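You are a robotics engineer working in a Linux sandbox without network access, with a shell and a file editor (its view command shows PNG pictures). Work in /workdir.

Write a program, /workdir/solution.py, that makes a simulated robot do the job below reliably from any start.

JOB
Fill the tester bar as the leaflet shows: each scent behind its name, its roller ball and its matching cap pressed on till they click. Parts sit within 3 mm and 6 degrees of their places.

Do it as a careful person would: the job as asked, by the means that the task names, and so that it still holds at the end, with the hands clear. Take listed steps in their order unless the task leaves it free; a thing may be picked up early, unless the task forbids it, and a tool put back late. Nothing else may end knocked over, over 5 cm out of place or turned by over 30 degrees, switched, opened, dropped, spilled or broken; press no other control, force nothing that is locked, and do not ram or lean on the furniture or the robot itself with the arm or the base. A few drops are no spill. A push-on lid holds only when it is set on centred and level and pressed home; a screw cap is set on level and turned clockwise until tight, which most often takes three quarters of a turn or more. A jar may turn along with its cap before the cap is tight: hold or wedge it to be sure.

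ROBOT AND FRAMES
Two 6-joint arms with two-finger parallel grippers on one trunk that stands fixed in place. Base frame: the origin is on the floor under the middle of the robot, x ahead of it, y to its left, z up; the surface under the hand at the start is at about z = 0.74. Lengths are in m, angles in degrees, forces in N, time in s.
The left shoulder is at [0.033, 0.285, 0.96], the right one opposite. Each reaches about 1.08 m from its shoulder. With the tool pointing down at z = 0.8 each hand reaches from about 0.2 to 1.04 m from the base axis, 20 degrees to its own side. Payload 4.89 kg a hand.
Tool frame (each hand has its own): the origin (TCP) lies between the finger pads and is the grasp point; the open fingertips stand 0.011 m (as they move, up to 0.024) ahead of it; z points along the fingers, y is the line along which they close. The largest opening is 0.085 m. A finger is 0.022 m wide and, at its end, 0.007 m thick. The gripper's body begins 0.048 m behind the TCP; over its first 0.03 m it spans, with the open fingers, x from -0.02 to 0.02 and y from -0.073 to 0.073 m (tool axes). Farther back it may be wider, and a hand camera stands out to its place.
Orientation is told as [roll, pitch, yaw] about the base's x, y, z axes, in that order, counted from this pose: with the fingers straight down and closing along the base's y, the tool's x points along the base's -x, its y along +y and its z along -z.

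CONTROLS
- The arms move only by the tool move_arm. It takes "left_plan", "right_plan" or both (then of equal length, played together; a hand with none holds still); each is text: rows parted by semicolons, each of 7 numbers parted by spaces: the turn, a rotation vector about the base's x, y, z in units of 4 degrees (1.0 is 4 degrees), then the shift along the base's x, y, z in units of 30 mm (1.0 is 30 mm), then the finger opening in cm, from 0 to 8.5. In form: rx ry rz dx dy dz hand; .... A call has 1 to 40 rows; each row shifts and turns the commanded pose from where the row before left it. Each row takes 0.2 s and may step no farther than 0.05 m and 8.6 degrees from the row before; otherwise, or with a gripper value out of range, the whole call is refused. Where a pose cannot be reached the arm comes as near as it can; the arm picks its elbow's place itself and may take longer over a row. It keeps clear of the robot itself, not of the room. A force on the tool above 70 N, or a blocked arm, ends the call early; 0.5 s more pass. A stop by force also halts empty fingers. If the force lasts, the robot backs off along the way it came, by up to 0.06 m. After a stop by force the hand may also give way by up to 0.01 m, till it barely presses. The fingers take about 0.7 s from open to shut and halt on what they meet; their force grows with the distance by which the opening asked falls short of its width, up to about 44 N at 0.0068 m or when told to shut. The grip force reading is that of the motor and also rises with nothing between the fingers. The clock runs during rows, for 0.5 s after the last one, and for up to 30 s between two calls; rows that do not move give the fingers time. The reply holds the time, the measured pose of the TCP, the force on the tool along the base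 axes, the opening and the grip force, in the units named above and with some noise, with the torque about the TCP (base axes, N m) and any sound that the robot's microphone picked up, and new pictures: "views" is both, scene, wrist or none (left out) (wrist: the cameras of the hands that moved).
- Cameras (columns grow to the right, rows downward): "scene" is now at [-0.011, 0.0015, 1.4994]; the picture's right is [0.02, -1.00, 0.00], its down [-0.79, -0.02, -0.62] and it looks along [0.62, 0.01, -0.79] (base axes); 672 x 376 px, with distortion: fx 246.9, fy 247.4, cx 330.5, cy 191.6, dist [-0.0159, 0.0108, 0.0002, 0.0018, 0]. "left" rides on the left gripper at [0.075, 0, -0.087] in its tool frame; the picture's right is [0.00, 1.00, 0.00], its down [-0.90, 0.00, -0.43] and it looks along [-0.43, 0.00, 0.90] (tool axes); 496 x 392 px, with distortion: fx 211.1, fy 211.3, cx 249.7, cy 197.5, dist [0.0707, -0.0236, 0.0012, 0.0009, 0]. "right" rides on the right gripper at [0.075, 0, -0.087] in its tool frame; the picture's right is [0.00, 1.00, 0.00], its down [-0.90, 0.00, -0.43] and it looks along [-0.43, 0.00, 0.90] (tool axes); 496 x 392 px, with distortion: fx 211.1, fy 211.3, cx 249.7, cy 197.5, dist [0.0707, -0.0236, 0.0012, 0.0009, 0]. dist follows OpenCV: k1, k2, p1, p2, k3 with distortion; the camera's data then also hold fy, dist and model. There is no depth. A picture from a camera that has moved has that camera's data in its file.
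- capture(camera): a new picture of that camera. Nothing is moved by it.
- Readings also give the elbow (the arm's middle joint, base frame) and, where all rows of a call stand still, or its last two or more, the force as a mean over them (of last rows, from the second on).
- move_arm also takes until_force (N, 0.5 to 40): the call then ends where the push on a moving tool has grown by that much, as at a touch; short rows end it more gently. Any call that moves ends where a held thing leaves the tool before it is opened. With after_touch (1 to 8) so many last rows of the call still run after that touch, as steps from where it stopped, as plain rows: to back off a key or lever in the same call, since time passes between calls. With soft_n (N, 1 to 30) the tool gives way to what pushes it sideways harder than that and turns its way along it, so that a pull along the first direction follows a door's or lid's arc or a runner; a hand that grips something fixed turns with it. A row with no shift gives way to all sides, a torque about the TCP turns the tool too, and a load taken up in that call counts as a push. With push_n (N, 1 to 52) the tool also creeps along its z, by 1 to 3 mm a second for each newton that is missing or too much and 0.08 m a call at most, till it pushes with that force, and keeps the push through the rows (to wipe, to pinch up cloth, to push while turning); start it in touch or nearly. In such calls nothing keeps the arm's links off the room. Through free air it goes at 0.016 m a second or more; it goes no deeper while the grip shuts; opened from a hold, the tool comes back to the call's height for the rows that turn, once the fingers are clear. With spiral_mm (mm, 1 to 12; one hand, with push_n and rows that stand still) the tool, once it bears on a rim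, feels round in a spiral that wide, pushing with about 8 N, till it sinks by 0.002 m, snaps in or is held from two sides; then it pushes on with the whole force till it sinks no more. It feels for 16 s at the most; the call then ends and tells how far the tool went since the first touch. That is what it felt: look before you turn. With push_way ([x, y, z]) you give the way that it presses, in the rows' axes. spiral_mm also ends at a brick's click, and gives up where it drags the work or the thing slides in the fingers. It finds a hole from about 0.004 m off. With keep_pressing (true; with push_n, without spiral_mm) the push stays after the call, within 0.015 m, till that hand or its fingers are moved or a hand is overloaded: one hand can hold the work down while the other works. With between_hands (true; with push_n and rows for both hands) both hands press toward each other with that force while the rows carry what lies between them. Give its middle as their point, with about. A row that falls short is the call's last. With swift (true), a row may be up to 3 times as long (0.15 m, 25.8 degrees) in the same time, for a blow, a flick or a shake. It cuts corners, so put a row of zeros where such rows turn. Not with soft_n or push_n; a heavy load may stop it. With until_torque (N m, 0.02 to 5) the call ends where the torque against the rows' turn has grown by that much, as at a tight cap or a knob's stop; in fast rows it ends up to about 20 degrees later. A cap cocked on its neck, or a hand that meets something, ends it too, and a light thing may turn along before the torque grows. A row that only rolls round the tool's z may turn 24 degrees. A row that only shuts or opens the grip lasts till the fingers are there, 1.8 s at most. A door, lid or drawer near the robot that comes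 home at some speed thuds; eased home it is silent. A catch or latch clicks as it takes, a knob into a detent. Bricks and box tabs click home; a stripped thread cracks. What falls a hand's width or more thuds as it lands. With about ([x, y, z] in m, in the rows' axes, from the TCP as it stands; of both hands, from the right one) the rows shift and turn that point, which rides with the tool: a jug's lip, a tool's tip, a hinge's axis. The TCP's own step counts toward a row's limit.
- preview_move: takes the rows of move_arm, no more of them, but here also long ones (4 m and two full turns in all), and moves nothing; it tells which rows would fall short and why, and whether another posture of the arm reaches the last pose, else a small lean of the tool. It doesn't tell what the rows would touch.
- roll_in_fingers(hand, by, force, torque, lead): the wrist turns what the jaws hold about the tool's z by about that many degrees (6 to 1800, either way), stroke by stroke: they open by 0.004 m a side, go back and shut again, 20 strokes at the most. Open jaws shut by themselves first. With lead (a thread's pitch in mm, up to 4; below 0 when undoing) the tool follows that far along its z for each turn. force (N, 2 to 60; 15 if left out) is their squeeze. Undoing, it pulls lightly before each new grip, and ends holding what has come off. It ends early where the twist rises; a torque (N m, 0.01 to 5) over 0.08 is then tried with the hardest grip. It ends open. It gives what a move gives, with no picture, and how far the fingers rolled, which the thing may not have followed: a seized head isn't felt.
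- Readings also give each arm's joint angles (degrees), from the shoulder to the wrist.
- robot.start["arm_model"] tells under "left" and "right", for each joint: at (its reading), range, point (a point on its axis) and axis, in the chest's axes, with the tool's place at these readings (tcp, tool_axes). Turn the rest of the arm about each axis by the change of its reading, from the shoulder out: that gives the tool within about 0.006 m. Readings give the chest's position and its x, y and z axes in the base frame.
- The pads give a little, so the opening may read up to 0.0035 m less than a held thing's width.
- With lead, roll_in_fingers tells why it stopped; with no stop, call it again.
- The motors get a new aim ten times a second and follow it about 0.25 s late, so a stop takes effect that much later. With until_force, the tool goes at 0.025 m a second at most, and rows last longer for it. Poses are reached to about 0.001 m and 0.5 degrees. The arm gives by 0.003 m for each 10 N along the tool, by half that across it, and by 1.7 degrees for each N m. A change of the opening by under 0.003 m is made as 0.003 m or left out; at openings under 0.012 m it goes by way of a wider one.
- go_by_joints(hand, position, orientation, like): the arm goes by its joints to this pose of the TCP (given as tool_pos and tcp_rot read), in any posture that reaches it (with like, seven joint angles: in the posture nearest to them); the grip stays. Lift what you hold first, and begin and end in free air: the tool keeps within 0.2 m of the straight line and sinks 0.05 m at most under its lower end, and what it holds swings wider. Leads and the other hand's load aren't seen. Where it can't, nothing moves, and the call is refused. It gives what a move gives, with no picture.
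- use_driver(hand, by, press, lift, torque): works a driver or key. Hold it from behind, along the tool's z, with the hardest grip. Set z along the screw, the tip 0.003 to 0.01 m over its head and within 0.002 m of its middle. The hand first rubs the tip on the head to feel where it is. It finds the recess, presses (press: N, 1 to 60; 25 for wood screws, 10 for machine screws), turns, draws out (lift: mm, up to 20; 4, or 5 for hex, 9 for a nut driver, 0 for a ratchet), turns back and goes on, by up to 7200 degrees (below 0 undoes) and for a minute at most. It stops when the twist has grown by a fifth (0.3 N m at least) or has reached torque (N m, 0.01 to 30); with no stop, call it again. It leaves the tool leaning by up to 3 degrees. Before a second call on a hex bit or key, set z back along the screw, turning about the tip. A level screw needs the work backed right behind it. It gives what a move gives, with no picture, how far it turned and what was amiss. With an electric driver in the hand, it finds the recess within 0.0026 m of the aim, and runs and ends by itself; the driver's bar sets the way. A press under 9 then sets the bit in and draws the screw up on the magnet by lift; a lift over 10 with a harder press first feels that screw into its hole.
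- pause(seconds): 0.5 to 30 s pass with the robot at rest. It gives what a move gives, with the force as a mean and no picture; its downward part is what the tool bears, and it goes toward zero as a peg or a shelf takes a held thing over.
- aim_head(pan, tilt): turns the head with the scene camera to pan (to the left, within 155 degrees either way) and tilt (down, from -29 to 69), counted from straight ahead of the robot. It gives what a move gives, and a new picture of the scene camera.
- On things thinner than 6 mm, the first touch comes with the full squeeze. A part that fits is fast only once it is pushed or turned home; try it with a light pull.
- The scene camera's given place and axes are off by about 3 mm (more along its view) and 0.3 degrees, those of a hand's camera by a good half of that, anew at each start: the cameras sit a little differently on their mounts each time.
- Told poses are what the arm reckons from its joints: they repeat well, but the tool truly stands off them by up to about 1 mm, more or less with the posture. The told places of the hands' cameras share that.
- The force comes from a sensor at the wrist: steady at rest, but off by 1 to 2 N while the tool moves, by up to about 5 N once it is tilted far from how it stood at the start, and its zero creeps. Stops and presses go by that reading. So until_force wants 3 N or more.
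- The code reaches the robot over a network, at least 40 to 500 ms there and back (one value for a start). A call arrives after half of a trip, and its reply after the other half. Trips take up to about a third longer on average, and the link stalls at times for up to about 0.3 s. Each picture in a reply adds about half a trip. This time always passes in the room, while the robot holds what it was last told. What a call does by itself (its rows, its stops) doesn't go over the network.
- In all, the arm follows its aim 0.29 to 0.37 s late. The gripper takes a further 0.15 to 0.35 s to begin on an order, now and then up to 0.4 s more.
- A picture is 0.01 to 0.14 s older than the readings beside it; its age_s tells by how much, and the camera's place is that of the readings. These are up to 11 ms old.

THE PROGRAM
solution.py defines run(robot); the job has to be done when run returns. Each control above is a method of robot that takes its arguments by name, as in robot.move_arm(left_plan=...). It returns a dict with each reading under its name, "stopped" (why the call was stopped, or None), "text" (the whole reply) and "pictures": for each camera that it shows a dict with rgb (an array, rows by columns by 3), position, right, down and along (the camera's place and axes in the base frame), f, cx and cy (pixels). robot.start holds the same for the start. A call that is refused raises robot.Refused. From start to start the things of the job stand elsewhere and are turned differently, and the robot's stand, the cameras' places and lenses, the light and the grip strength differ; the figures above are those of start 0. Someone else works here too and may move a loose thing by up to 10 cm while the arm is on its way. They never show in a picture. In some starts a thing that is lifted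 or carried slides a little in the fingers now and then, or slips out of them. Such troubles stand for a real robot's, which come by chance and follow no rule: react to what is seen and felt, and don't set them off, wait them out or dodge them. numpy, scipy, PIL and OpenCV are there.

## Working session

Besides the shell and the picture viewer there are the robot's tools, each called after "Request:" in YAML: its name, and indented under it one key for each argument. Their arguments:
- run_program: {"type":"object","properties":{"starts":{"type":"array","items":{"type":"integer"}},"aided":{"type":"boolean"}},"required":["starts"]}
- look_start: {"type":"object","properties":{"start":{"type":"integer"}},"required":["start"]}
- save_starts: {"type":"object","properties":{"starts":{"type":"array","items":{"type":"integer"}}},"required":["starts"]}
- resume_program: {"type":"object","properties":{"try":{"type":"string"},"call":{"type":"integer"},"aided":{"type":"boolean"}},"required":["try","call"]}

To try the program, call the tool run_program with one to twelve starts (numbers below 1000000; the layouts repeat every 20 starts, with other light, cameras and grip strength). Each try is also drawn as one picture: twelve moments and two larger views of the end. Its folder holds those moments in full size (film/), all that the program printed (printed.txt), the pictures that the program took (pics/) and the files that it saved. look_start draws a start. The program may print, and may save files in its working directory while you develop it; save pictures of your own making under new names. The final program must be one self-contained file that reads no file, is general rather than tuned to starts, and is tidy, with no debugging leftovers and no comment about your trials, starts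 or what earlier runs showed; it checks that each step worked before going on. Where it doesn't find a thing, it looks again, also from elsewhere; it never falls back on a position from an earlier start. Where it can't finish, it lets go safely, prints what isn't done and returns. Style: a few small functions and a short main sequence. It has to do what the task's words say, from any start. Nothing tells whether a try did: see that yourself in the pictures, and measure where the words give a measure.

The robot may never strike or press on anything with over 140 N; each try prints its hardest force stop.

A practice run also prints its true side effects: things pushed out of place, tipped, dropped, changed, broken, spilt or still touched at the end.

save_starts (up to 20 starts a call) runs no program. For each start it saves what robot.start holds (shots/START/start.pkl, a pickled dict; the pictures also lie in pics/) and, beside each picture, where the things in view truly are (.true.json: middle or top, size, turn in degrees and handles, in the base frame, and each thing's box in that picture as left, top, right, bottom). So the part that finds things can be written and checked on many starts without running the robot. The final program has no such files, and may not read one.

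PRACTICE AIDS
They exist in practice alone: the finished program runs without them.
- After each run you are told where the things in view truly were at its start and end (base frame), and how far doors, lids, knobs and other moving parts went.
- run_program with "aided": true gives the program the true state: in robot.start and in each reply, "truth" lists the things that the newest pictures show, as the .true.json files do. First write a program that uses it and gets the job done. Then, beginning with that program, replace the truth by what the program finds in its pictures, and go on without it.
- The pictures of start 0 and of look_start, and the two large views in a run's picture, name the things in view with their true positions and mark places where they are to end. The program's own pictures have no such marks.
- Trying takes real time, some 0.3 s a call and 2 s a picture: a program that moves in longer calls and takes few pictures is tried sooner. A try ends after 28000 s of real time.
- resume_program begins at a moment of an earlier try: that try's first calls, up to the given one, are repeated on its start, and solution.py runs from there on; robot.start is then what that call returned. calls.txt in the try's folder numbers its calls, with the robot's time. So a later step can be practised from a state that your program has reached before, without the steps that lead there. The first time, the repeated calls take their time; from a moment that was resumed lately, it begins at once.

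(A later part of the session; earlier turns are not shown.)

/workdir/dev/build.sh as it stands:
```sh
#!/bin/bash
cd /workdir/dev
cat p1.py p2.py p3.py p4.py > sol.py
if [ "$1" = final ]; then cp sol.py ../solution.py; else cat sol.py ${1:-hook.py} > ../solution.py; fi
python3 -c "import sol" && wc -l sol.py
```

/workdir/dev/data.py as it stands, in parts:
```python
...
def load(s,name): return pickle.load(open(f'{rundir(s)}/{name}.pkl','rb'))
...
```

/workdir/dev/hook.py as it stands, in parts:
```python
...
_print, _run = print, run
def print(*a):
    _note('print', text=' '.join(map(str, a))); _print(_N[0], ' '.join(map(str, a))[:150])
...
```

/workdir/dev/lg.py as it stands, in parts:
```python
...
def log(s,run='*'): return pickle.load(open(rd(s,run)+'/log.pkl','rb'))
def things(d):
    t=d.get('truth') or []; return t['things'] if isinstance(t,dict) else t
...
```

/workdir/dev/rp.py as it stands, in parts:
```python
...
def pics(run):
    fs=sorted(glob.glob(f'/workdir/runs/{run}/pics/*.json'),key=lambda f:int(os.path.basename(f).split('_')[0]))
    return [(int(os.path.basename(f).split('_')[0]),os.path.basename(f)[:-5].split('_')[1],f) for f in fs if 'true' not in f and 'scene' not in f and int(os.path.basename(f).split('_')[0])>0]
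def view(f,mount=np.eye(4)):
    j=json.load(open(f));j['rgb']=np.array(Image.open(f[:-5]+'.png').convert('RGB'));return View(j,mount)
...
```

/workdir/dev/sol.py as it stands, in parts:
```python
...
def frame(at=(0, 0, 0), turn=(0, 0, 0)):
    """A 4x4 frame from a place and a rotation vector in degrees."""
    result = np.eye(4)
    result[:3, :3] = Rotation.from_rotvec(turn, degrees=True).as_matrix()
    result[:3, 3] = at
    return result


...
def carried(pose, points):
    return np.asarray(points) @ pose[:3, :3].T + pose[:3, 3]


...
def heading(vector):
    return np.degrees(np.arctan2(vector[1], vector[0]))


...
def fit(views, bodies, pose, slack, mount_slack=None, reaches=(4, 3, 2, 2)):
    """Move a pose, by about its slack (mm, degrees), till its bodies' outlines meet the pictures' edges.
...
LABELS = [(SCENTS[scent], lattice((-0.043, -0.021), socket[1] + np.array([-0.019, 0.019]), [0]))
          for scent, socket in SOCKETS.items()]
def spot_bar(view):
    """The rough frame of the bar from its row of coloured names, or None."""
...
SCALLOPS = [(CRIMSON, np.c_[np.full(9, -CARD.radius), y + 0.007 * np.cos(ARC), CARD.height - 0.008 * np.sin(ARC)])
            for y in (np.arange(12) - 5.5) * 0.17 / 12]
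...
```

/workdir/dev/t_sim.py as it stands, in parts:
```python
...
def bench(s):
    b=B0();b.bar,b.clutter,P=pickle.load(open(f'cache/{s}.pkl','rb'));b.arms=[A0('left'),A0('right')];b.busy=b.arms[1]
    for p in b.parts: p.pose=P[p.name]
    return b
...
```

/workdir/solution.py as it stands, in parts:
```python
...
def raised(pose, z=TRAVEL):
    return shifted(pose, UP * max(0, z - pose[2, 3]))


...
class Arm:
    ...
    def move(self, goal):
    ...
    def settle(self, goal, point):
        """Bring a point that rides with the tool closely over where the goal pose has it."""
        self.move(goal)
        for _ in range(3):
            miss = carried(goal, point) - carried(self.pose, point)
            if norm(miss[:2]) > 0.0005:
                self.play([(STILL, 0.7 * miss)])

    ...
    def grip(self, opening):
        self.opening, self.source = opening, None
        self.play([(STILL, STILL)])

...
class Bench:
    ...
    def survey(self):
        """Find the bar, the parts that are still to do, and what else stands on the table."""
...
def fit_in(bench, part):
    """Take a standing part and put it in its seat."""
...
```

Request:
run_program:
  starts: [103,105,106,107,110,111,120,121]

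```text
start 103: the program ran to its end; ended at 1065 s after 657 calls; force stops 0; side effects: none; picture: runs/018_start103/film.png
truly, at the start (base frame, m): tester bar middle [0.596, -0.029, 0.757], turned -90.0 degrees; peony tester bottle middle [0.433, 0.138, 0.773], turned 27.0 degrees; rose tester bottle middle [0.445, 0.028, 0.773], turned -139.0 degrees; fern tester bottle middle [0.708, 0.156, 0.773], turned 44.0 degrees; lilac tester bottle middle [0.501, -0.064, 0.773], turned 125.0 degrees; lagoon tester bottle middle [0.797, 0.015, 0.773], turned -154.0 degrees; honey tester bottle middle [0.864, 0.134, 0.773], turned -17.0 degrees; blotter cup middle [0.562, -0.403, 0.784], turned 54.0 degrees; header card middle [0.769, 0.202, 0.809], turned -93.0 degrees; roller ball middle [0.66, -0.24, 0.757], turned -82.0 degrees; tester cap middle [0.712, -0.099, 0.756], turned -76.0 degrees; roller ball middle [0.666, -0.288, 0.757], turned -82.0 degrees; tester cap middle [0.724, 0.017, 0.756], turned -113.0 degrees; roller ball middle [0.614, -0.246, 0.757], turned -82.0 degrees; tester cap middle [0.68, 0.102, 0.751], turned 176.0 degrees; roller ball middle [0.62, -0.294, 0.757], turned -82.0 degrees
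truly, at the end (base frame, m): tester bar middle [0.597, -0.029, 0.757], turned -90.0 degrees; peony tester bottle middle [0.593, 0.103, 0.783], turned 29.0 degrees; rose tester bottle middle [0.593, 0.059, 0.783], turned 145.0 degrees; fern tester bottle middle [0.593, 0.015, 0.783], turned 119.0 degrees; lilac tester bottle middle [0.593, -0.029, 0.783], turned 50.0 degrees; lagoon tester bottle middle [0.593, -0.073, 0.783], turned -79.0 degrees; honey tester bottle middle [0.593, -0.116, 0.783], turned -165.0 degrees; blotter cup middle [0.598, -0.162, 0.795], turned -19.0 degrees; header card middle [0.632, -0.007, 0.815], turned -90.0 degrees; tester cap middle [0.593, 0.103, 0.822], turned -151.0 degrees; tester cap middle [0.593, 0.059, 0.822], turned 173.0 degrees; tester cap middle [0.593, 0.015, 0.822], turned -155.0 degrees; tester cap middle [0.593, -0.029, 0.822], turned -1.0 degrees; tester cap middle [0.593, -0.073, 0.822], turned -175.0 degrees; tester cap middle [0.593, -0.116, 0.822], turned -178.0 degrees; rose box middle [0.615, 0.625, 0.777], turned -90.0 degrees
The tester bar is filled.

start 105: the program ran to its end; ended at 1296 s after 758 calls; force stops 0; side effects: none; picture: runs/018_start105/film.png
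truly, at the start (base frame, m): tester bar middle [0.6, 0.035, 0.757], turned -90.0 degrees; peony tester bottle middle [0.497, 0.139, 0.773], turned 63.0 degrees; rose tester bottle middle [0.744, 0.05, 0.773], turned 82.0 degrees; fern tester bottle middle [0.601, 0.339, 0.773], turned 172.0 degrees; lilac tester bottle middle [0.467, 0.046, 0.773], turned 159.0 degrees; lagoon tester bottle middle [0.399, 0.226, 0.773], turned -179.0 degrees; honey tester bottle middle [0.508, 0.048, 0.773], turned 74.0 degrees; blotter cup middle [0.596, -0.338, 0.784], turned 178.0 degrees; header card middle [0.764, 0.22, 0.809], turned -92.0 degrees; roller ball middle [0.741, -0.188, 0.757], turned -93.0 degrees; tester cap middle [0.757, 0.003, 0.756], turned -71.0 degrees; roller ball middle [0.739, -0.236, 0.757], turned -93.0 degrees; tester cap middle [0.69, 0.059, 0.751], turned -124.0 degrees; roller ball middle [0.695, -0.186, 0.757], turned -93.0 degrees; tester cap middle [0.696, 0.168, 0.756], turned -69.0 degrees; roller ball middle [0.693, -0.234, 0.757], turned -93.0 degrees
truly, at the end (base frame, m): tester bar middle [0.6, 0.035, 0.757], turned -90.0 degrees; peony tester bottle middle [0.596, 0.167, 0.783], turned 62.0 degrees; rose tester bottle middle [0.596, 0.123, 0.783], turned 8.0 degrees; fern tester bottle middle [0.596, 0.079, 0.783], turned -175.0 degrees; lilac tester bottle middle [0.596, 0.035, 0.783], turned -126.0 degrees; lagoon tester bottle middle [0.596, -0.01, 0.783], turned 105.0 degrees; honey tester bottle middle [0.596, -0.053, 0.783], turned 150.0 degrees; blotter cup middle [0.602, -0.098, 0.795], turned 103.0 degrees; header card middle [0.636, 0.056, 0.815], turned -90.0 degrees; tester cap middle [0.596, 0.167, 0.822], turned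 4.0 degrees; tester cap middle [0.596, 0.123, 0.822], turned 27.0 degrees; tester cap middle [0.596, 0.079, 0.822], turned -96.0 degrees; tester cap middle [0.596, 0.035, 0.822], turned 42.0 degrees; tester cap middle [0.596, -0.01, 0.822], turned 28.0 degrees; tester cap middle [0.596, -0.053, 0.822], turned 147.0 degrees; clear cover middle [0.635, 0.447, 0.777], turned 0.0 degrees
lilac cap: stopped in row 4 (right hand): the held thing left the tool; the commanded pose is now the measured one
The tester bar is filled.

start 106: the program ran to its end; ended at 1400 s after 637 calls; force stops 0; side effects: none; picture: runs/018_start106/film.png
truly, at the start (base frame, m): tester bar middle [0.603, -0.032, 0.757], turned -89.0 degrees; peony tester bottle middle [0.502, 0.173, 0.773], turned 122.0 degrees; rose tester bottle middle [0.45, -0.016, 0.773], turned -114.0 degrees; fern tester bottle middle [0.725, 0.267, 0.773], turned 60.0 degrees; lilac tester bottle middle [0.914, 0.118, 0.773], turned -109.0 degrees; lagoon tester bottle middle [0.654, 0.217, 0.777], turned -96.0 degrees; honey tester bottle middle [0.585, 0.167, 0.773], turned -139.0 degrees; blotter cup middle [0.411, -0.114, 0.784], turned 81.0 degrees; header card middle [0.781, 0.195, 0.809], turned -91.0 degrees; roller ball middle [0.639, -0.295, 0.757], turned -100.0 degrees; tester cap middle [0.74, -0.119, 0.756], turned -105.0 degrees; roller ball middle [0.63, -0.342, 0.757], turned -100.0 degrees; tester cap middle [0.708, 0.017, 0.751], turned -114.0 degrees; roller ball middle [0.594, -0.287, 0.757], turned -100.0 degrees; tester cap middle [0.709, 0.142, 0.751], turned -58.0 degrees; roller ball middle [0.585, -0.334, 0.757], turned -100.0 degrees
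truly, at the end (base frame, m): tester bar middle [0.603, -0.032, 0.757], turned -89.0 degrees; peony tester bottle middle [0.598, 0.1, 0.783], turned 123.0 degrees; rose tester bottle middle [0.599, 0.056, 0.783], turned 172.0 degrees; fern tester bottle middle [0.599, 0.012, 0.783], turned -15.0 degrees; lilac tester bottle middle [0.6, -0.032, 0.783], turned 41.0 degrees; lagoon tester bottle middle [0.6, -0.076, 0.783], turned -170.0 degrees; honey tester bottle middle [0.6, -0.12, 0.783], turned -169.0 degrees; blotter cup middle [0.607, -0.166, 0.795], turned 7.0 degrees; header card middle [0.641, -0.01, 0.815], turned -89.0 degrees; tester cap middle [0.598, 0.1, 0.822], turned 138.0 degrees; tester cap middle [0.599, 0.056, 0.822], turned -154.0 degrees; tester cap middle [0.599, 0.012, 0.822], turned -169.0 degrees; tester cap middle [0.6, -0.032, 0.822], turned 166.0 degrees; tester cap middle [0.6, -0.076, 0.822], turned -148.0 degrees; tester cap middle [0.6, -0.12, 0.822], turned -175.0 degrees; rose box middle [0.615, 0.625, 0.777], turned -90.0 degrees
The tester bar is filled.

start 107: the program ran to its end; ended at 1239 s after 751 calls; force stops 0; side effects: none; picture: runs/018_start107/film.png
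truly, at the start (base frame, m): tester bar middle [0.6, -0.065, 0.757], turned -90.0 degrees; peony tester bottle middle [0.74, -0.039, 0.773], turned -117.0 degrees; rose tester bottle middle [0.475, -0.006, 0.773], turned 165.0 degrees; fern tester bottle middle [0.437, -0.087, 0.773], turned -159.0 degrees; lilac tester bottle middle [0.852, 0.132, 0.773], turned 18.0 degrees; lagoon tester bottle middle [0.736, 0.016, 0.773], turned -163.0 degrees; honey tester bottle middle [0.431, 0.21, 0.773], turned 6.0 degrees; blotter cup middle [0.776, -0.3, 0.784], turned 27.0 degrees; header card middle [0.761, 0.141, 0.809], turned -87.0 degrees; roller ball middle [0.674, -0.296, 0.757], turned -65.0 degrees; tester cap middle [0.754, -0.132, 0.751], turned -9.0 degrees; roller ball middle [0.695, -0.339, 0.757], turned -65.0 degrees; tester cap middle [0.7, -0.052, 0.756], turned -95.0 degrees; roller ball middle [0.633, -0.315, 0.757], turned -65.0 degrees; tester cap middle [0.679, 0.063, 0.756], turned -81.0 degrees; roller ball middle [0.653, -0.358, 0.757], turned -65.0 degrees
truly, at the end (base frame, m): tester bar middle [0.6, -0.065, 0.757], turned -90.0 degrees; peony tester bottle middle [0.596, 0.067, 0.783], turned -57.0 degrees; rose tester bottle middle [0.596, 0.023, 0.783], turned 90.0 degrees; fern tester bottle middle [0.596, -0.021, 0.783], turned 126.0 degrees; lilac tester bottle middle [0.596, -0.065, 0.783], turned -131.0 degrees; lagoon tester bottle middle [0.596, -0.109, 0.783], turned 107.0 degrees; honey tester bottle middle [0.596, -0.153, 0.783], turned -68.0 degrees; blotter cup middle [0.602, -0.199, 0.795], turned -48.0 degrees; header card middle [0.635, -0.044, 0.815], turned -90.0 degrees; tester cap middle [0.596, 0.067, 0.822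], turned 27.0 degrees; tester cap middle [0.596, 0.023, 0.822], turned 10.0 degrees; tester cap middle [0.596, -0.021, 0.822], turned -2.0 degrees; tester cap middle [0.596, -0.065, 0.822], turned 97.0 degrees; tester cap middle [0.596, -0.109, 0.822], turned -22.0 degrees; tester cap middle [0.596, -0.153, 0.822], turned -27.0 degrees; rose box middle [0.615, 0.575, 0.777], turned -90.0 degrees
lilac cap: it is not where it was
The tester bar is filled.

start 110: the program ran to its end; ended at 1238 s after 798 calls; force stops 0; side effects: none; picture: runs/018_start110/film.png
truly, at the start (base frame, m): tester bar middle [0.6, -0.015, 0.757], turned -90.0 degrees; peony tester bottle middle [0.756, -0.156, 0.773], turned 12.0 degrees; rose tester bottle middle [0.427, 0.071, 0.773], turned -151.0 degrees; fern tester bottle middle [0.416, 0.018, 0.773], turned -137.0 degrees; lilac tester bottle middle [0.711, 0.233, 0.773], turned 17.0 degrees; lagoon tester bottle middle [0.836, 0.146, 0.773], turned 125.0 degrees; honey tester bottle middle [0.716, 0.165, 0.773], turned 55.0 degrees; blotter cup middle [0.353, -0.198, 0.784], turned -152.0 degrees; header card middle [0.762, 0.185, 0.809], turned -90.0 degrees; roller ball middle [0.705, -0.264, 0.757], turned -74.0 degrees; tester cap middle [0.714, -0.124, 0.756], turned -101.0 degrees; roller ball middle [0.719, -0.31, 0.757], turned -74.0 degrees; tester cap middle [0.732, 0.016, 0.756], turned -84.0 degrees; roller ball middle [0.661, -0.277, 0.757], turned -74.0 degrees; tester cap middle [0.705, 0.112, 0.756], turned -81.0 degrees; roller ball middle [0.675, -0.323, 0.757], turned -74.0 degrees
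truly, at the end (base frame, m): tester bar middle [0.6, -0.015, 0.757], turned -90.0 degrees; peony tester bottle middle [0.596, 0.118, 0.783], turned 12.0 degrees; rose tester bottle middle [0.596, 0.073, 0.783], turned 91.0 degrees; fern tester bottle middle [0.596, 0.029, 0.783], turned 149.0 degrees; lilac tester bottle middle [0.596, -0.015, 0.783], turned 92.0 degrees; lagoon tester bottle middle [0.596, -0.059, 0.783], turned 50.0 degrees; honey tester bottle middle [0.596, -0.103, 0.783], turned 131.0 degrees; blotter cup middle [0.602, -0.148, 0.795], turned 135.0 degrees; header card middle [0.636, 0.007, 0.815], turned -90.0 degrees; tester cap middle [0.596, 0.118, 0.822], turned -177.0 degrees; tester cap middle [0.596, 0.073, 0.822], turned -174.0 degrees; tester cap middle [0.596, 0.029, 0.822], turned 50.0 degrees; tester cap middle [0.596, -0.015, 0.822], turned -15.0 degrees; tester cap middle [0.596, -0.059, 0.822], turned -179.0 degrees; tester cap middle [0.596, -0.103, 0.822], turned 1.0 degrees; rose box middle [0.615, 0.625, 0.777], turned -90.0 degrees
peony cap: the fingers did not get it
header card: stopped in row 4 (left hand): the held thing left the tool; the commanded pose is now the measured one
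The tester bar is filled.

start 111: the program ran to its end; ended at 1214 s after 785 calls; force stops 0; side effects: none; picture: runs/018_start111/film.png
truly, at the start (base frame, m): tester bar middle [0.601, -0.178, 0.757], turned -91.0 degrees; peony tester bottle middle [0.883, 0.024, 0.773], turned -72.0 degrees; rose tester bottle middle [0.76, -0.148, 0.773], turned -169.0 degrees; fern tester bottle middle [0.432, -0.116, 0.773], turned -105.0 degrees; lilac tester bottle middle [0.749, -0.101, 0.773], turned -94.0 degrees; lagoon tester bottle middle [0.763, -0.248, 0.773], turned -79.0 degrees; honey tester bottle middle [0.493, -0.104, 0.773], turned -90.0 degrees; blotter cup middle [0.452, -0.348, 0.784], turned -174.0 degrees; header card middle [0.761, 0.032, 0.809], turned -87.0 degrees; roller ball middle [0.697, -0.418, 0.757], turned -87.0 degrees; tester cap middle [0.686, -0.252, 0.756], turned -95.0 degrees; roller ball middle [0.699, -0.466, 0.757], turned -87.0 degrees; tester cap middle [0.685, -0.143, 0.756], turned -85.0 degrees; roller ball middle [0.651, -0.42, 0.757], turned -87.0 degrees; tester cap middle [0.7, 0.005, 0.756], turned -92.0 degrees; roller ball middle [0.653, -0.468, 0.757], turned -87.0 degrees
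truly, at the end (base frame, m): tester bar middle [0.601, -0.178, 0.757], turned -91.0 degrees; peony tester bottle middle [0.599, -0.045, 0.783], turned -12.0 degrees; rose tester bottle middle [0.598, -0.09, 0.783], turned -50.0 degrees; fern tester bottle middle [0.598, -0.134, 0.783], turned -28.0 degrees; lilac tester bottle middle [0.598, -0.178, 0.783], turned -49.0 degrees; lagoon tester bottle middle [0.597, -0.222, 0.783], turned -6.0 degrees; honey tester bottle middle [0.596, -0.265, 0.783], turned -15.0 degrees; blotter cup middle [0.602, -0.311, 0.795], turned 111.0 degrees; header card middle [0.64, -0.156, 0.815], turned -91.0 degrees; tester cap middle [0.599, -0.045, 0.822], turned -25.0 degrees; tester cap middle [0.598, -0.09, 0.822], turned 2.0 degrees; tester cap middle [0.598, -0.134, 0.822], turned -3.0 degrees; roller ball middle [0.597, -0.222, 0.82], turned -88.0 degrees; tester cap middle [0.598, -0.178, 0.822], turned -32.0 degrees; tester cap middle [0.597, -0.222, 0.822], turned 135.0 degrees; tester cap middle [0.596, -0.265, 0.822], turned -41.0 degrees
lilac roller ball: stopped in row 5 (right hand): the held thing left the tool; the commanded pose is now the measured one
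lagoon cap: stopped in row 4 (right hand): the held thing left the tool; the commanded pose is now the measured one
The tester bar is filled.

start 120: the program ran to its end; ended at 1158 s after 640 calls; force stops 0; side effects: none; picture: runs/018_start120/film.png
truly, at the start (base frame, m): tester bar middle [0.55, -0.015, 0.757], turned -90.0 degrees; peony tester bottle middle [0.428, -0.066, 0.773], turned 170.0 degrees; rose tester bottle middle [0.695, 0.025, 0.773], turned -100.0 degrees; fern tester bottle middle [0.626, 0.289, 0.773], turned 59.0 degrees; lilac tester bottle middle [0.343, 0.166, 0.773], turned 29.0 degrees; lagoon tester bottle middle [0.804, 0.212, 0.773], turned 34.0 degrees; honey tester bottle middle [0.424, -0.017, 0.773], turned -121.0 degrees; blotter cup middle [0.725, -0.273, 0.784], turned -141.0 degrees; header card middle [0.717, 0.172, 0.809], turned -86.0 degrees; roller ball middle [0.629, -0.251, 0.757], turned -67.0 degrees; tester cap middle [0.712, -0.037, 0.751], turned -18.0 degrees; roller ball middle [0.648, -0.295, 0.757], turned -67.0 degrees; tester cap middle [0.651, 0.025, 0.756], turned -87.0 degrees; roller ball middle [0.587, -0.268, 0.757], turned -67.0 degrees; tester cap middle [0.646, 0.14, 0.751], turned -129.0 degrees; roller ball middle [0.606, -0.313, 0.757], turned -67.0 degrees
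truly, at the end (base frame, m): tester bar middle [0.55, -0.015, 0.757], turned -90.0 degrees; peony tester bottle middle [0.546, 0.117, 0.783], turned -129.0 degrees; rose tester bottle middle [0.546, 0.073, 0.783], turned -41.0 degrees; fern tester bottle middle [0.546, 0.029, 0.783], turned 73.0 degrees; lilac tester bottle middle [0.546, -0.015, 0.783], turned 105.0 degrees; lagoon tester bottle middle [0.546, -0.059, 0.783], turned 19.0 degrees; honey tester bottle middle [0.546, -0.103, 0.783], turned 164.0 degrees; blotter cup middle [0.552, -0.148, 0.795], turned 144.0 degrees; header card middle [0.584, 0.006, 0.815], turned -90.0 degrees; tester cap middle [0.546, 0.117, 0.822], turned 5.0 degrees; tester cap middle [0.546, 0.073, 0.822], turned -147.0 degrees; tester cap middle [0.546, 0.029, 0.822], turned -177.0 degrees; tester cap middle [0.546, -0.015, 0.822], turned 168.0 degrees; tester cap middle [0.546, -0.059, 0.822], turned -88.0 degrees; tester cap middle [0.546, -0.103, 0.822], turned -39.0 degrees; clear cover middle [0.585, 0.397, 0.777], turned 0.0 degrees
The tester bar is filled.

start 121: the program ran to its end; ended at 1302 s after 669 calls; force stops 0; side effects: none; picture: runs/018_start121/film.png
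truly, at the start (base frame, m): tester bar middle [0.548, -0.071, 0.757], turned -91.0 degrees; peony tester bottle middle [0.729, -0.068, 0.773], turned -91.0 degrees; rose tester bottle middle [0.771, -0.003, 0.773], turned 103.0 degrees; fern tester bottle middle [0.439, -0.032, 0.773], turned -78.0 degrees; lilac tester bottle middle [0.54, 0.193, 0.777], turned -77.0 degrees; lagoon tester bottle middle [0.428, -0.134, 0.773], turned -157.0 degrees; honey tester bottle middle [0.424, 0.094, 0.773], turned 44.0 degrees; blotter cup middle [0.356, -0.135, 0.784], turned 119.0 degrees; header card middle [0.751, 0.143, 0.809], turned -104.0 degrees; roller ball middle [0.636, -0.279, 0.757], turned -64.0 degrees; tester cap middle [0.633, -0.156, 0.751], turned -126.0 degrees; roller ball middle [0.656, -0.323, 0.757], turned -64.0 degrees; tester cap middle [0.654, -0.048, 0.756], turned -61.0 degrees; roller ball middle [0.594, -0.299, 0.757], turned -64.0 degrees; tester cap middle [0.655, 0.098, 0.756], turned -97.0 degrees; roller ball middle [0.615, -0.342, 0.757], turned -64.0 degrees
truly, at the end (base frame, m): tester bar middle [0.548, -0.071, 0.757], turned -91.0 degrees; peony tester bottle middle [0.547, 0.061, 0.783], turned -93.0 degrees; rose tester bottle middle [0.546, 0.017, 0.783], turned 177.0 degrees; fern tester bottle middle [0.545, -0.027, 0.783], turned -5.0 degrees; lilac tester bottle middle [0.544, -0.071, 0.783], turned -4.0 degrees; lagoon tester bottle middle [0.543, -0.115, 0.783], turned -83.0 degrees; honey tester bottle middle [0.542, -0.159, 0.783], turned 118.0 degrees; blotter cup middle [0.547, -0.204, 0.795], turned 43.0 degrees; header card middle [0.586, -0.05, 0.815], turned -91.0 degrees; tester cap middle [0.547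, 0.061, 0.822], turned -6.0 degrees; tester cap middle [0.546, 0.017, 0.822], turned 43.0 degrees; tester cap middle [0.545, -0.027, 0.822], turned -7.0 degrees; tester cap middle [0.544, -0.071, 0.822], turned -20.0 degrees; tester cap middle [0.543, -0.115, 0.822], turned -14.0 degrees; tester cap middle [0.542, -0.159, 0.822], turned -76.0 degrees; rose box middle [0.565, 0.575, 0.777], turned -90.0 degrees
fern cap: the fingers did not get it
The tester bar is filled.
```

```bash
cd /workdir/dev; cat > t_lean.py <<'E'
from rp import *
import warnings;warnings.simplefilter('ignore')
for run in sorted(os.path.basename(d) for d in glob.glob('/workdir/runs/01[78]_*')):
    P=pics(run);mount={}
    for side in('left','right'):
        V=[view(f) for n,sd,f in [p for p in P if p[1]==side][:4]]
        bar,share,mount[side]=fit(V,LABELS,spot_bar(V[0]),(10,10,.3,0,0,3),(3,3,3,.3,.3,.3),(6,4,3,2,2))
    W=[view(f,mount[sd]) for n,sd,f in P[-3:]]
    bar,sh,_=fit(W,LABELS,bar,(5,5,.1,0,0,2),reaches=(5,3,2,2))
    seat=bar@frame((.0355,.022,-.024))
    pose,sc,_=fit(W,SCALLOPS,seat,(5,3,.3,0,0,2),reaches=(6,4,3,2,2))
    d=inv(seat)@pose
    print(run,'top offset mm',(d[:3,3]*1000).round(1),'yaw %.2f'%heading(d[:3,0]),'share %.2f'%sc,'bar',bar[:2,3].round(4),'%.2f'%heading(bar[:3,0]),flush=True)
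E
python3 t_lean.py
```

```text
017_start100 top offset mm [ 0.  -0.6  0. ] yaw -0.07 share 0.73 bar [ 0.5493 -0.0162] -0.36
017_start101 top offset mm [-3.1 -0.3  0.1] yaw -0.03 share 0.75 bar [ 0.5461 -0.0713] -1.28
017_start102 top offset mm [-0.2 -0.3  0.1] yaw 0.09 share 0.60 bar [ 0.5821 -0.1698] -1.34
017_start104 top offset mm [ 5.  -0.5  0.4] yaw -0.13 share 0.84 bar [ 0.5922 -0.0162] 2.42
017_start108 top offset mm [ 0.3 -0.7  0.1] yaw -0.09 share 0.63 bar [0.6055 0.0012] -0.07
017_start109 top offset mm [ 4.8 -0.5  0. ] yaw 0.10 share 0.74 bar [ 0.6095 -0.0339] 0.93
018_start103 top offset mm [ 0.  -0.6  0.1] yaw -0.13 share 0.69 bar [ 0.5961 -0.0289] 0.21
018_start105 top offset mm [-0.2 -0.2  0.2] yaw -0.01 share 0.70 bar [0.6006 0.0342] 0.28
018_start106 top offset mm [ 3.  -0.6  0.1] yaw -0.04 share 0.64 bar [ 0.6042 -0.0324] 0.55
018_start107 top offset mm [-3.1 -0.3  0.1] yaw -0.06 share 0.53 bar [ 0.5996 -0.0637] 0.60
018_start110 top offset mm [-0.1 -0.3  0.3] yaw 0.09 share 0.72 bar [ 0.5998 -0.0153] 0.19
018_start111 top offset mm [5.2 0.3 0.2] yaw -0.02 share 0.75 bar [ 0.6008 -0.177 ] -0.38
018_start120 top offset mm [-4.9 -0.5  0.2] yaw 0.01 share 0.73 bar [ 0.5489 -0.014 ] 0.14
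018_start121 top offset mm [ 4.8 -0.7  0.3] yaw 0.00 share 0.82 bar [ 0.5479 -0.0703] -1.08
```

```bash
cd /workdir/dev; cat > t_lean2.py <<'E'
from lg import *
for d in sorted(glob.glob('/workdir/runs/01[1-6]_*/log.pkl')):
    L=pickle.load(open(d,'rb'));card=bar=None
    for e in L:
        if e['tag']=='call':
            for t in things(e['d']):
                if t['name']=='header card': card=t
                if t['name']=='tester bar': bar=t
    if card and bar:
        B=frame(bar['centre'],(0,0,bar['yaw']+90));o=carried(inv(B),card['centre'])*1000
        if abs(o[0]-35)<10: print(d.split('/')[-2],(o-(35.5,22,58)).round(1),'tilt',card['tilt'],card['size'],card['foot_top_z'],card['yaw']-bar['yaw'])
E
python3 t_lean2.py
```

```text
011_start48 [ 0.5  0.  -0. ] tilt 0 [0.17, 0.003, 0.13] [0.75, 0.88] 0.0
011_start49 [-0.1  0.4 -0. ] tilt 0 [0.17, 0.003, 0.13] [0.75, 0.88] 0.0
011_start50 [-1.5  0.  -0. ] tilt 2 [0.17, 0.003, 0.13] [0.75, 0.88] 0.0
011_start52 [ 0.1 -0.5 -0. ] tilt 0 [0.17, 0.003, 0.13] [0.75, 0.88] 0.0
011_start53 [ 3.3 -0.3 -0. ] tilt 3 [0.17, 0.003, 0.13] [0.75, 0.88] 0.0
011_start54 [ 1.5  0.  -0. ] tilt 0 [0.17, 0.003, 0.13] [0.75, 0.88] 0.0
011_start55 [-1.5  0.  -0. ] tilt 3 [0.17, 0.003, 0.13] [0.75, 0.88] 0.0
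011_start57 [ 0.5  0.  -0. ] tilt 0 [0.17, 0.003, 0.13] [0.75, 0.88] 0.0
013_start70 [ 2.5  1.  -0. ] tilt 3 [0.17, 0.003, 0.13] [0.75, 0.88] 0.0
013_start71 [ 1.1 -0.4 -0. ] tilt 0 [0.17, 0.003, 0.13] [0.75, 0.88] 1.0
013_start74 [ 0.5  0.  -0. ] tilt 0 [0.17, 0.003, 0.13] [0.75, 0.88] 0.0
013_start76 [ 2.9 -0.7 -0. ] tilt 2 [0.17, 0.003, 0.13] [0.75, 0.88] 0.0
013_start78 [ 0.6  0.9 -0. ] tilt 0 [0.17, 0.003, 0.13] [0.75, 0.88] -1.0
014_start75 [ 0.5  0.  -0. ] tilt 0 [0.17, 0.003, 0.13] [0.75, 0.88] 0.0
014_start79 [ 0.2 -1.2 -0. ] tilt 0 [0.17, 0.003, 0.13] [0.75, 0.88] 0.0
014_start86 [ 0.5  0.  -0. ] tilt 0 [0.17, 0.003, 0.13] [0.75, 0.88] 0.0
014_start87 [ 0.5  0.  -0. ] tilt 0 [0.17, 0.003, 0.13] [0.75, 0.88] 0.0
014_start91 [ 3.1 -0.3 -0. ] tilt 3 [0.17, 0.003, 0.13] [0.75, 0.88] 0.0
014_start96 [ 0.9 -0.6 -0. ] tilt 0 [0.17, 0.003, 0.13] [0.75, 0.88] 0.0
014_start98 [-0.4  0.  -0. ] tilt 1 [0.17, 0.003, 0.13] [0.75, 0.88] 0.0
015_start80 [ 0.5  0.  -0. ] tilt 0 [0.17, 0.003, 0.13] [0.75, 0.88] 0.0
015_start83 [-0.5  0.  -0. ] tilt 0 [0.17, 0.003, 0.13] [0.75, 0.88] 0.0
015_start88 [ 0.5  6.  12. ] tilt 9 [0.17, 0.003, 0.13] [0.75, 0.904] 0.0
015_start92 [-0.1  1.5 -0. ] tilt 0 [0.17, 0.003, 0.13] [0.75, 0.88] 0.0
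015_start95 [ 0.5  0.  -0. ] tilt 0 [0.17, 0.003, 0.13] [0.75, 0.88] 0.0
015_start99 [-1.8 -1.2 -0. ] tilt 3 [0.17, 0.003, 0.13] [0.75, 0.88] 0.0
016_start80 [ 0.5  0.  -0. ] tilt 0 [0.17, 0.003, 0.13] [0.75, 0.88] 0.0
016_start84 [-2.3 -0.7 -0. ] tilt 3 [0.17, 0.003, 0.13] [0.75, 0.88] 0.0
016_start88 [ 0.5  0.  -0. ] tilt 0 [0.17, 0.003, 0.13] [0.75, 0.88] 0.0
016_start91 [ 0.5 -0.  -0. ] tilt 0 [0.17, 0.003, 0.13] [0.75, 0.88] 0.0
```

```bash
cd /workdir/dev; cat > t_seq.py <<'E'
from rp import *
run=sys.argv[1];P=pics(run);cur=[];out=[]
for n,sd,f in P:
    j=json.load(open(f))
    if abs(j['position'][2]-1.087)<.003 and abs(j['along'][0]-.43)<.02: cur.append(n);continue
    if len(cur)>10: print('...',out[-6:],'\n   survey',cur[0],cur[-1])
    cur=[];out.append((n,sd[0],[round(x,3) for x in j['position']]))
E
python3 t_seq.py 018_start110; python3 t_seq.py 018_start121
```

```text
... [(12, 'l', [0.554, -0.065, 0.985]), (14, 'l', [0.554, 0.036, 0.986]), (21, 'r', [0.527, -0.017, 1.077]), (23, 'r', [0.535, -0.016, 0.988]), (27, 'r', [0.554, -0.066, 0.988]), (30, 'r', [0.554, 0.034, 0.988])] 
   survey 33 112
... [(365, 'r', [0.521, -0.059, 1.043]), (382, 'r', [0.663, -0.143, 1.042]), (385, 'r', [0.586, -0.276, 0.921]), (391, 'r', [0.522, -0.102, 1.042]), (408, 'r', [0.715, 0.01, 1.043]), (411, 'r', [0.639, -0.123, 0.922])] 
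   survey 418 488
... [(715, 'r', [0.519, 0.118, 1.043]), (723, 'r', [0.355, -0.063, 1.043]), (726, 'r', [0.278, -0.198, 0.938]), (733, 'r', [0.527, -0.148, 1.042]), (745, 'l', [0.62, 0.185, 1.042]), (748, 'l', [0.758, 0.259, 1.016])] 
   survey 754 822
... [(10, 'l', [0.512, -0.117, 0.986]), (14, 'l', [0.511, -0.017, 0.987]), (20, 'r', [0.474, -0.071, 1.078]), (23, 'r', [0.483, -0.071, 0.988]), (26, 'r', [0.503, -0.121, 0.987]), (30, 'r', [0.501, -0.021, 0.988])] 
   survey 34 121
... [(382, 'r', [0.467, -0.159, 1.043]), (398, 'r', [0.587, -0.165, 1.043]), (402, 'r', [0.59, -0.011, 0.921]), (408, 'r', [0.47, 0.016, 1.042]), (430, 'r', [0.621, -0.033, 1.043]), (433, 'r', [0.584, 0.116, 0.921])] 
   survey 440 511
```

```bash
cd /workdir; python3 - <<'E'
from PIL import Image, ImageDraw
import glob
it=[('110',408),('110',411),('110',None),('121',430),('121',433),('121',None)]
W=Image.new('RGB',(3*496,2*392))
import os,json
for k,(s,n) in enumerate(it):
    if n is None:
        lim={'110':488,'121':511}[s]
        ns=sorted(int(os.path.basename(f).split('_')[0]) for f in glob.glob(f'runs/018_start{s}/pics/*.png'))
        n=[x for x in ns if x>lim][1]
    f=glob.glob(f'runs/018_start{s}/pics/{n}_*.png')
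    i=Image.open(f[0]).convert('RGB'); ImageDraw.Draw(i).text((5,5),f'{s} {n}',fill=(255,255,0))
    print(s,n,json.load(open(f[0][:-3]+'json'))['position'])
    W.paste(i,((k%3)*496,(k//3)*392))
W.save('/tmp/a.png')
E
```

```text
110 408 [0.7152, 0.0101, 1.0432]
110 411 [0.639, -0.1229, 0.9218]
110 495 [0.6591, -0.0051, 0.9197]
121 430 [0.6212, -0.0328, 1.0432]
121 433 [0.5835, 0.1164, 0.9208]
121 519 [0.6169, -0.2209, 0.9213]
```

View /tmp/a.png

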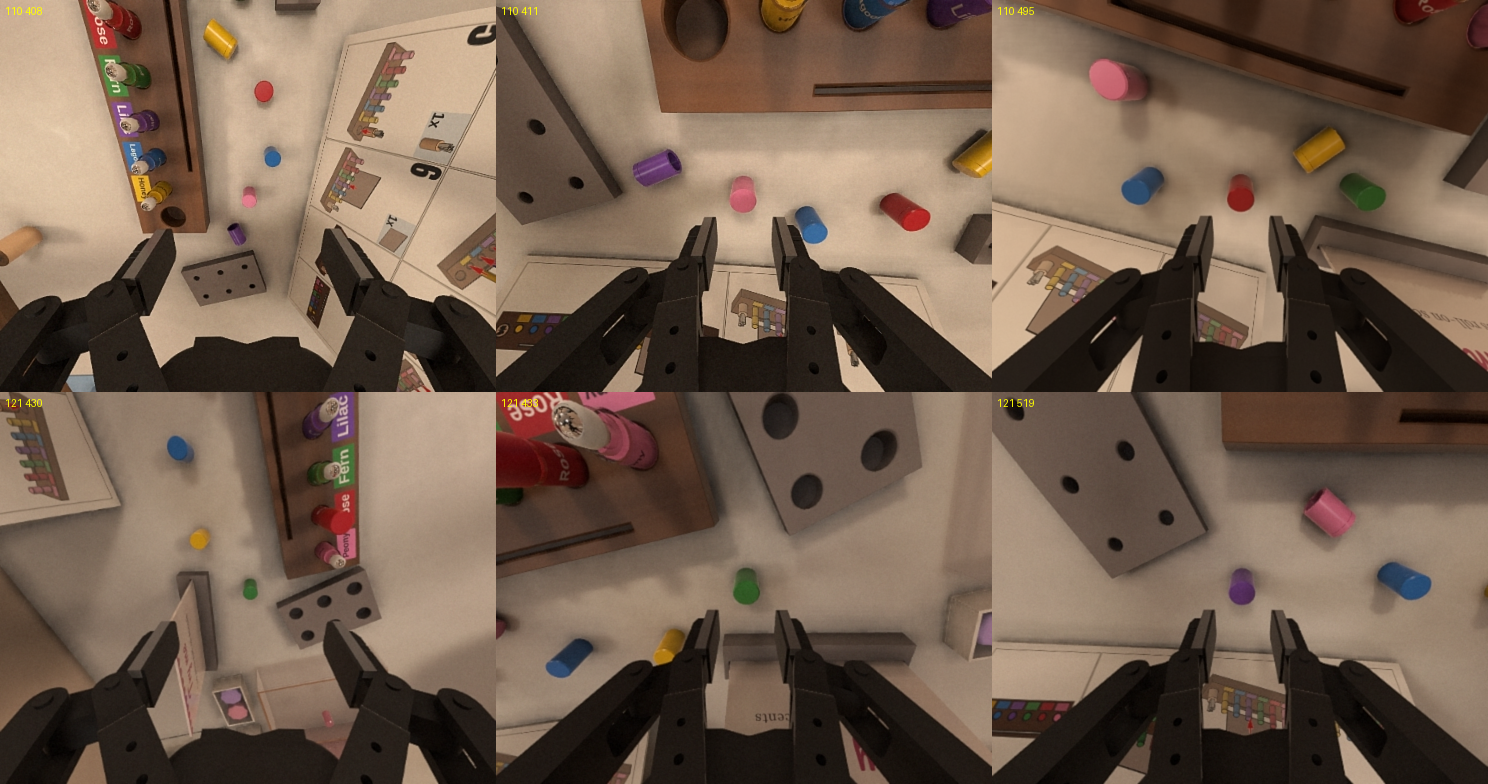

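```bash
cd /workdir/dev; cp ../solution.py final_v2.py; cat e11.py; cat hook.py
```

```text
_ic = insert_card
def insert_card(arm, part, held, goal):
    _ic(arm, part, held, goal)
    for dx, dy in ((0, 2.5), (0, -2.5), (1.3, 0), (-1.3, 0), (1, -1.5), (-1, 1.5), (0, 4), (0, -3.5), (2.2, 0)):
        arm.grip(0.026); arm.settle(goal @ inv(held), held[:3, 3]); arm.grip(0)
        h = inv(arm.pose) @ goal; h[:3, :3] = held[:3, :3]; h[1, 3] = 0
        arm.move(raised(arm.pose, 0.94))
        try:
            _ic(arm, part, h, goal @ frame((dx / 1000, dy / 1000, 0))); print('ok', dx, dy)
        except Setback as x:
            print('FAILED', dx, dy, x); return
def fill(bench):
    for p in bench.parts[:-1]: p.done = True
    bench.survey(); fit_in(bench, bench.parts[-1])
def inspect(bench): pass


# ---- dev hook
import pickle as _pk, functools as _ft, time as _time
_LOG, _N = [], [0]
def _note(tag, **k):
    _LOG.append(dict(tag=tag, call=_N[0], **k))
class _Spy:
    def __init__(s, r): s.r, s.start, s.Refused = r, r.start, r.Refused
    def __getattr__(s, name):
        def call(**k):
            d = getattr(s.r, name)(**k); _N[0] += 1
            _note('call', name=name, args={a: b for a, b in k.items() if 'plan' not in a}, side='left' if 'left_plan' in k or k.get('camera') == 'left' else 'right',
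                  d={a: b for a, b in d.items() if a not in ('pictures', 'text', 'arm_model')})
            return d
        return call
def _wrap(owner, name, after):
    f = owner[name] if isinstance(owner, dict) else getattr(owner, name)
    def g(*a, **k):
        t = _time.process_time(); n = _N[0]
        try: r = f(*a, **k)
        except Setback:
            if 'insert' in name: _note(name, first=n, cpu=0, **after(False, *a, **k))
            raise
        _note(name, first=n, cpu=_time.process_time() - t, **after(r, *a, **k)); return r
    owner.__setitem__(name, g) if isinstance(owner, dict) else setattr(owner, name, g)
_G = globals()
_wrap(Bench, 'calibrate', lambda r, b, arm: dict(side=arm.side, mount=arm.mount, bar=b.bar))
_wrap(Bench, 'survey', lambda r, b: dict(bar=b.bar, clutter=np.float32(b.clutter), parts={p.name: p.pose for p in b.parts if not p.done}))
_wrap(Bench, 'sight_bar', lambda r, b, v: dict(ok=r, bar=b.bar))
_wrap(_G, 'refit', lambda r, v, p: dict(ok=r, part=p.name, pose=p.pose, n=len(v)))
_wrap(_G, 'plan', lambda r, b, p, *a: dict(part=p.name, side=r[0].side, grasp=p.pose @ r[1].pose, release=r[2] @ r[1].pose, width=r[1].width,
      gaps=[min(clearance(q, pose, r[1].opening) for q in b.obstacles(p)) for pose in (p.pose @ r[1].pose, r[2] @ r[1].pose)]))
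_wrap(_G, 'pick', lambda r, a, p, g: dict(part=p.name, held=r))
_wrap(_G, 'insert', lambda r, a, p, h, g: dict(part=p.name, ok=r is None, goal=g, pose=a.pose @ h))
_wrap(_G, 'insert_card', lambda r, a, p, h, g: dict(part=p.name, ok=r is None, goal=g, pose=a.pose @ h))
_wrap(_G, 'press', lambda r, a, p, c: dict(part=p.name, push=a.push))
_wrap(_G, 'right_way_round', lambda r, v, p: dict(part=p.name, pose=r, n=len(v)))
_wrap(_G, 'fit_in', lambda r, b, p: dict(part=p.name))
_print, _run = print, run
def print(*a):
    _note('print', text=' '.join(map(str, a))); _print(_N[0], ' '.join(map(str, a))[:150])
def run(robot):
    try:
        _note('start', d={a: b for a, b in robot.start.items() if a not in ('pictures', 'text', 'arm_model')})
        _run(_Spy(robot))
    finally:
        _pk.dump(_LOG, open('log.pkl', 'wb'))
```

```bash
cd /workdir/dev; cat > e12.py <<'E'
_ic = insert_card
def _state(arm):
    d = arm.robot.capture(camera=arm.side); t = d['truth']; t = t['things'] if isinstance(t, dict) else t
    c = [x for x in t if x['name'] == 'header card']
    return f"{c[0]['centre'][0]:.3f}/{c[0]['tilt']}" if c else '?'
def insert_card(arm, part, held, goal):
    _ic(arm, part, held, goal); out = []
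    for k, dx in enumerate((0, 0.8, -0.8, 0, 0.8, -0.8, 0, 1.2, -1.2, 0)):
        if k % 2 == 0:
            arm.grip(0.006); w = arm.width; arm.grip(0.026); out.append(f'direct {w*1000:.1f} {_state(arm)}')
        else:
            arm.grip(0.026); a = _state(arm); arm.grip(0.0055); w = arm.width; arm.grip(0.026); out.append(f'plain {a} then {w*1000:.1f} {_state(arm)}')
        _print(k, out[-1])
        arm.settle(goal @ inv(held), held[:3, 3]); arm.grip(0)
        h = inv(arm.pose) @ goal; h[:3, :3] = held[:3, :3]; h[1, 3] = 0
        try:
            arm.move(raised(arm.pose, 0.92))
            _ic(arm, part, h, goal @ frame((dx / 1000, 0, 0)))
        except Setback as x:
            print('FAILED', dx, x); return
def fill(bench):
    for p in bench.parts[:-1]: p.done = True
    bench.survey(); fit_in(bench, bench.parts[-1])
def inspect(bench): pass
E
cat hook.py e12.py > /tmp/h.py; ./build.sh /tmp/h.py
```

```text
1146 sol.py
```

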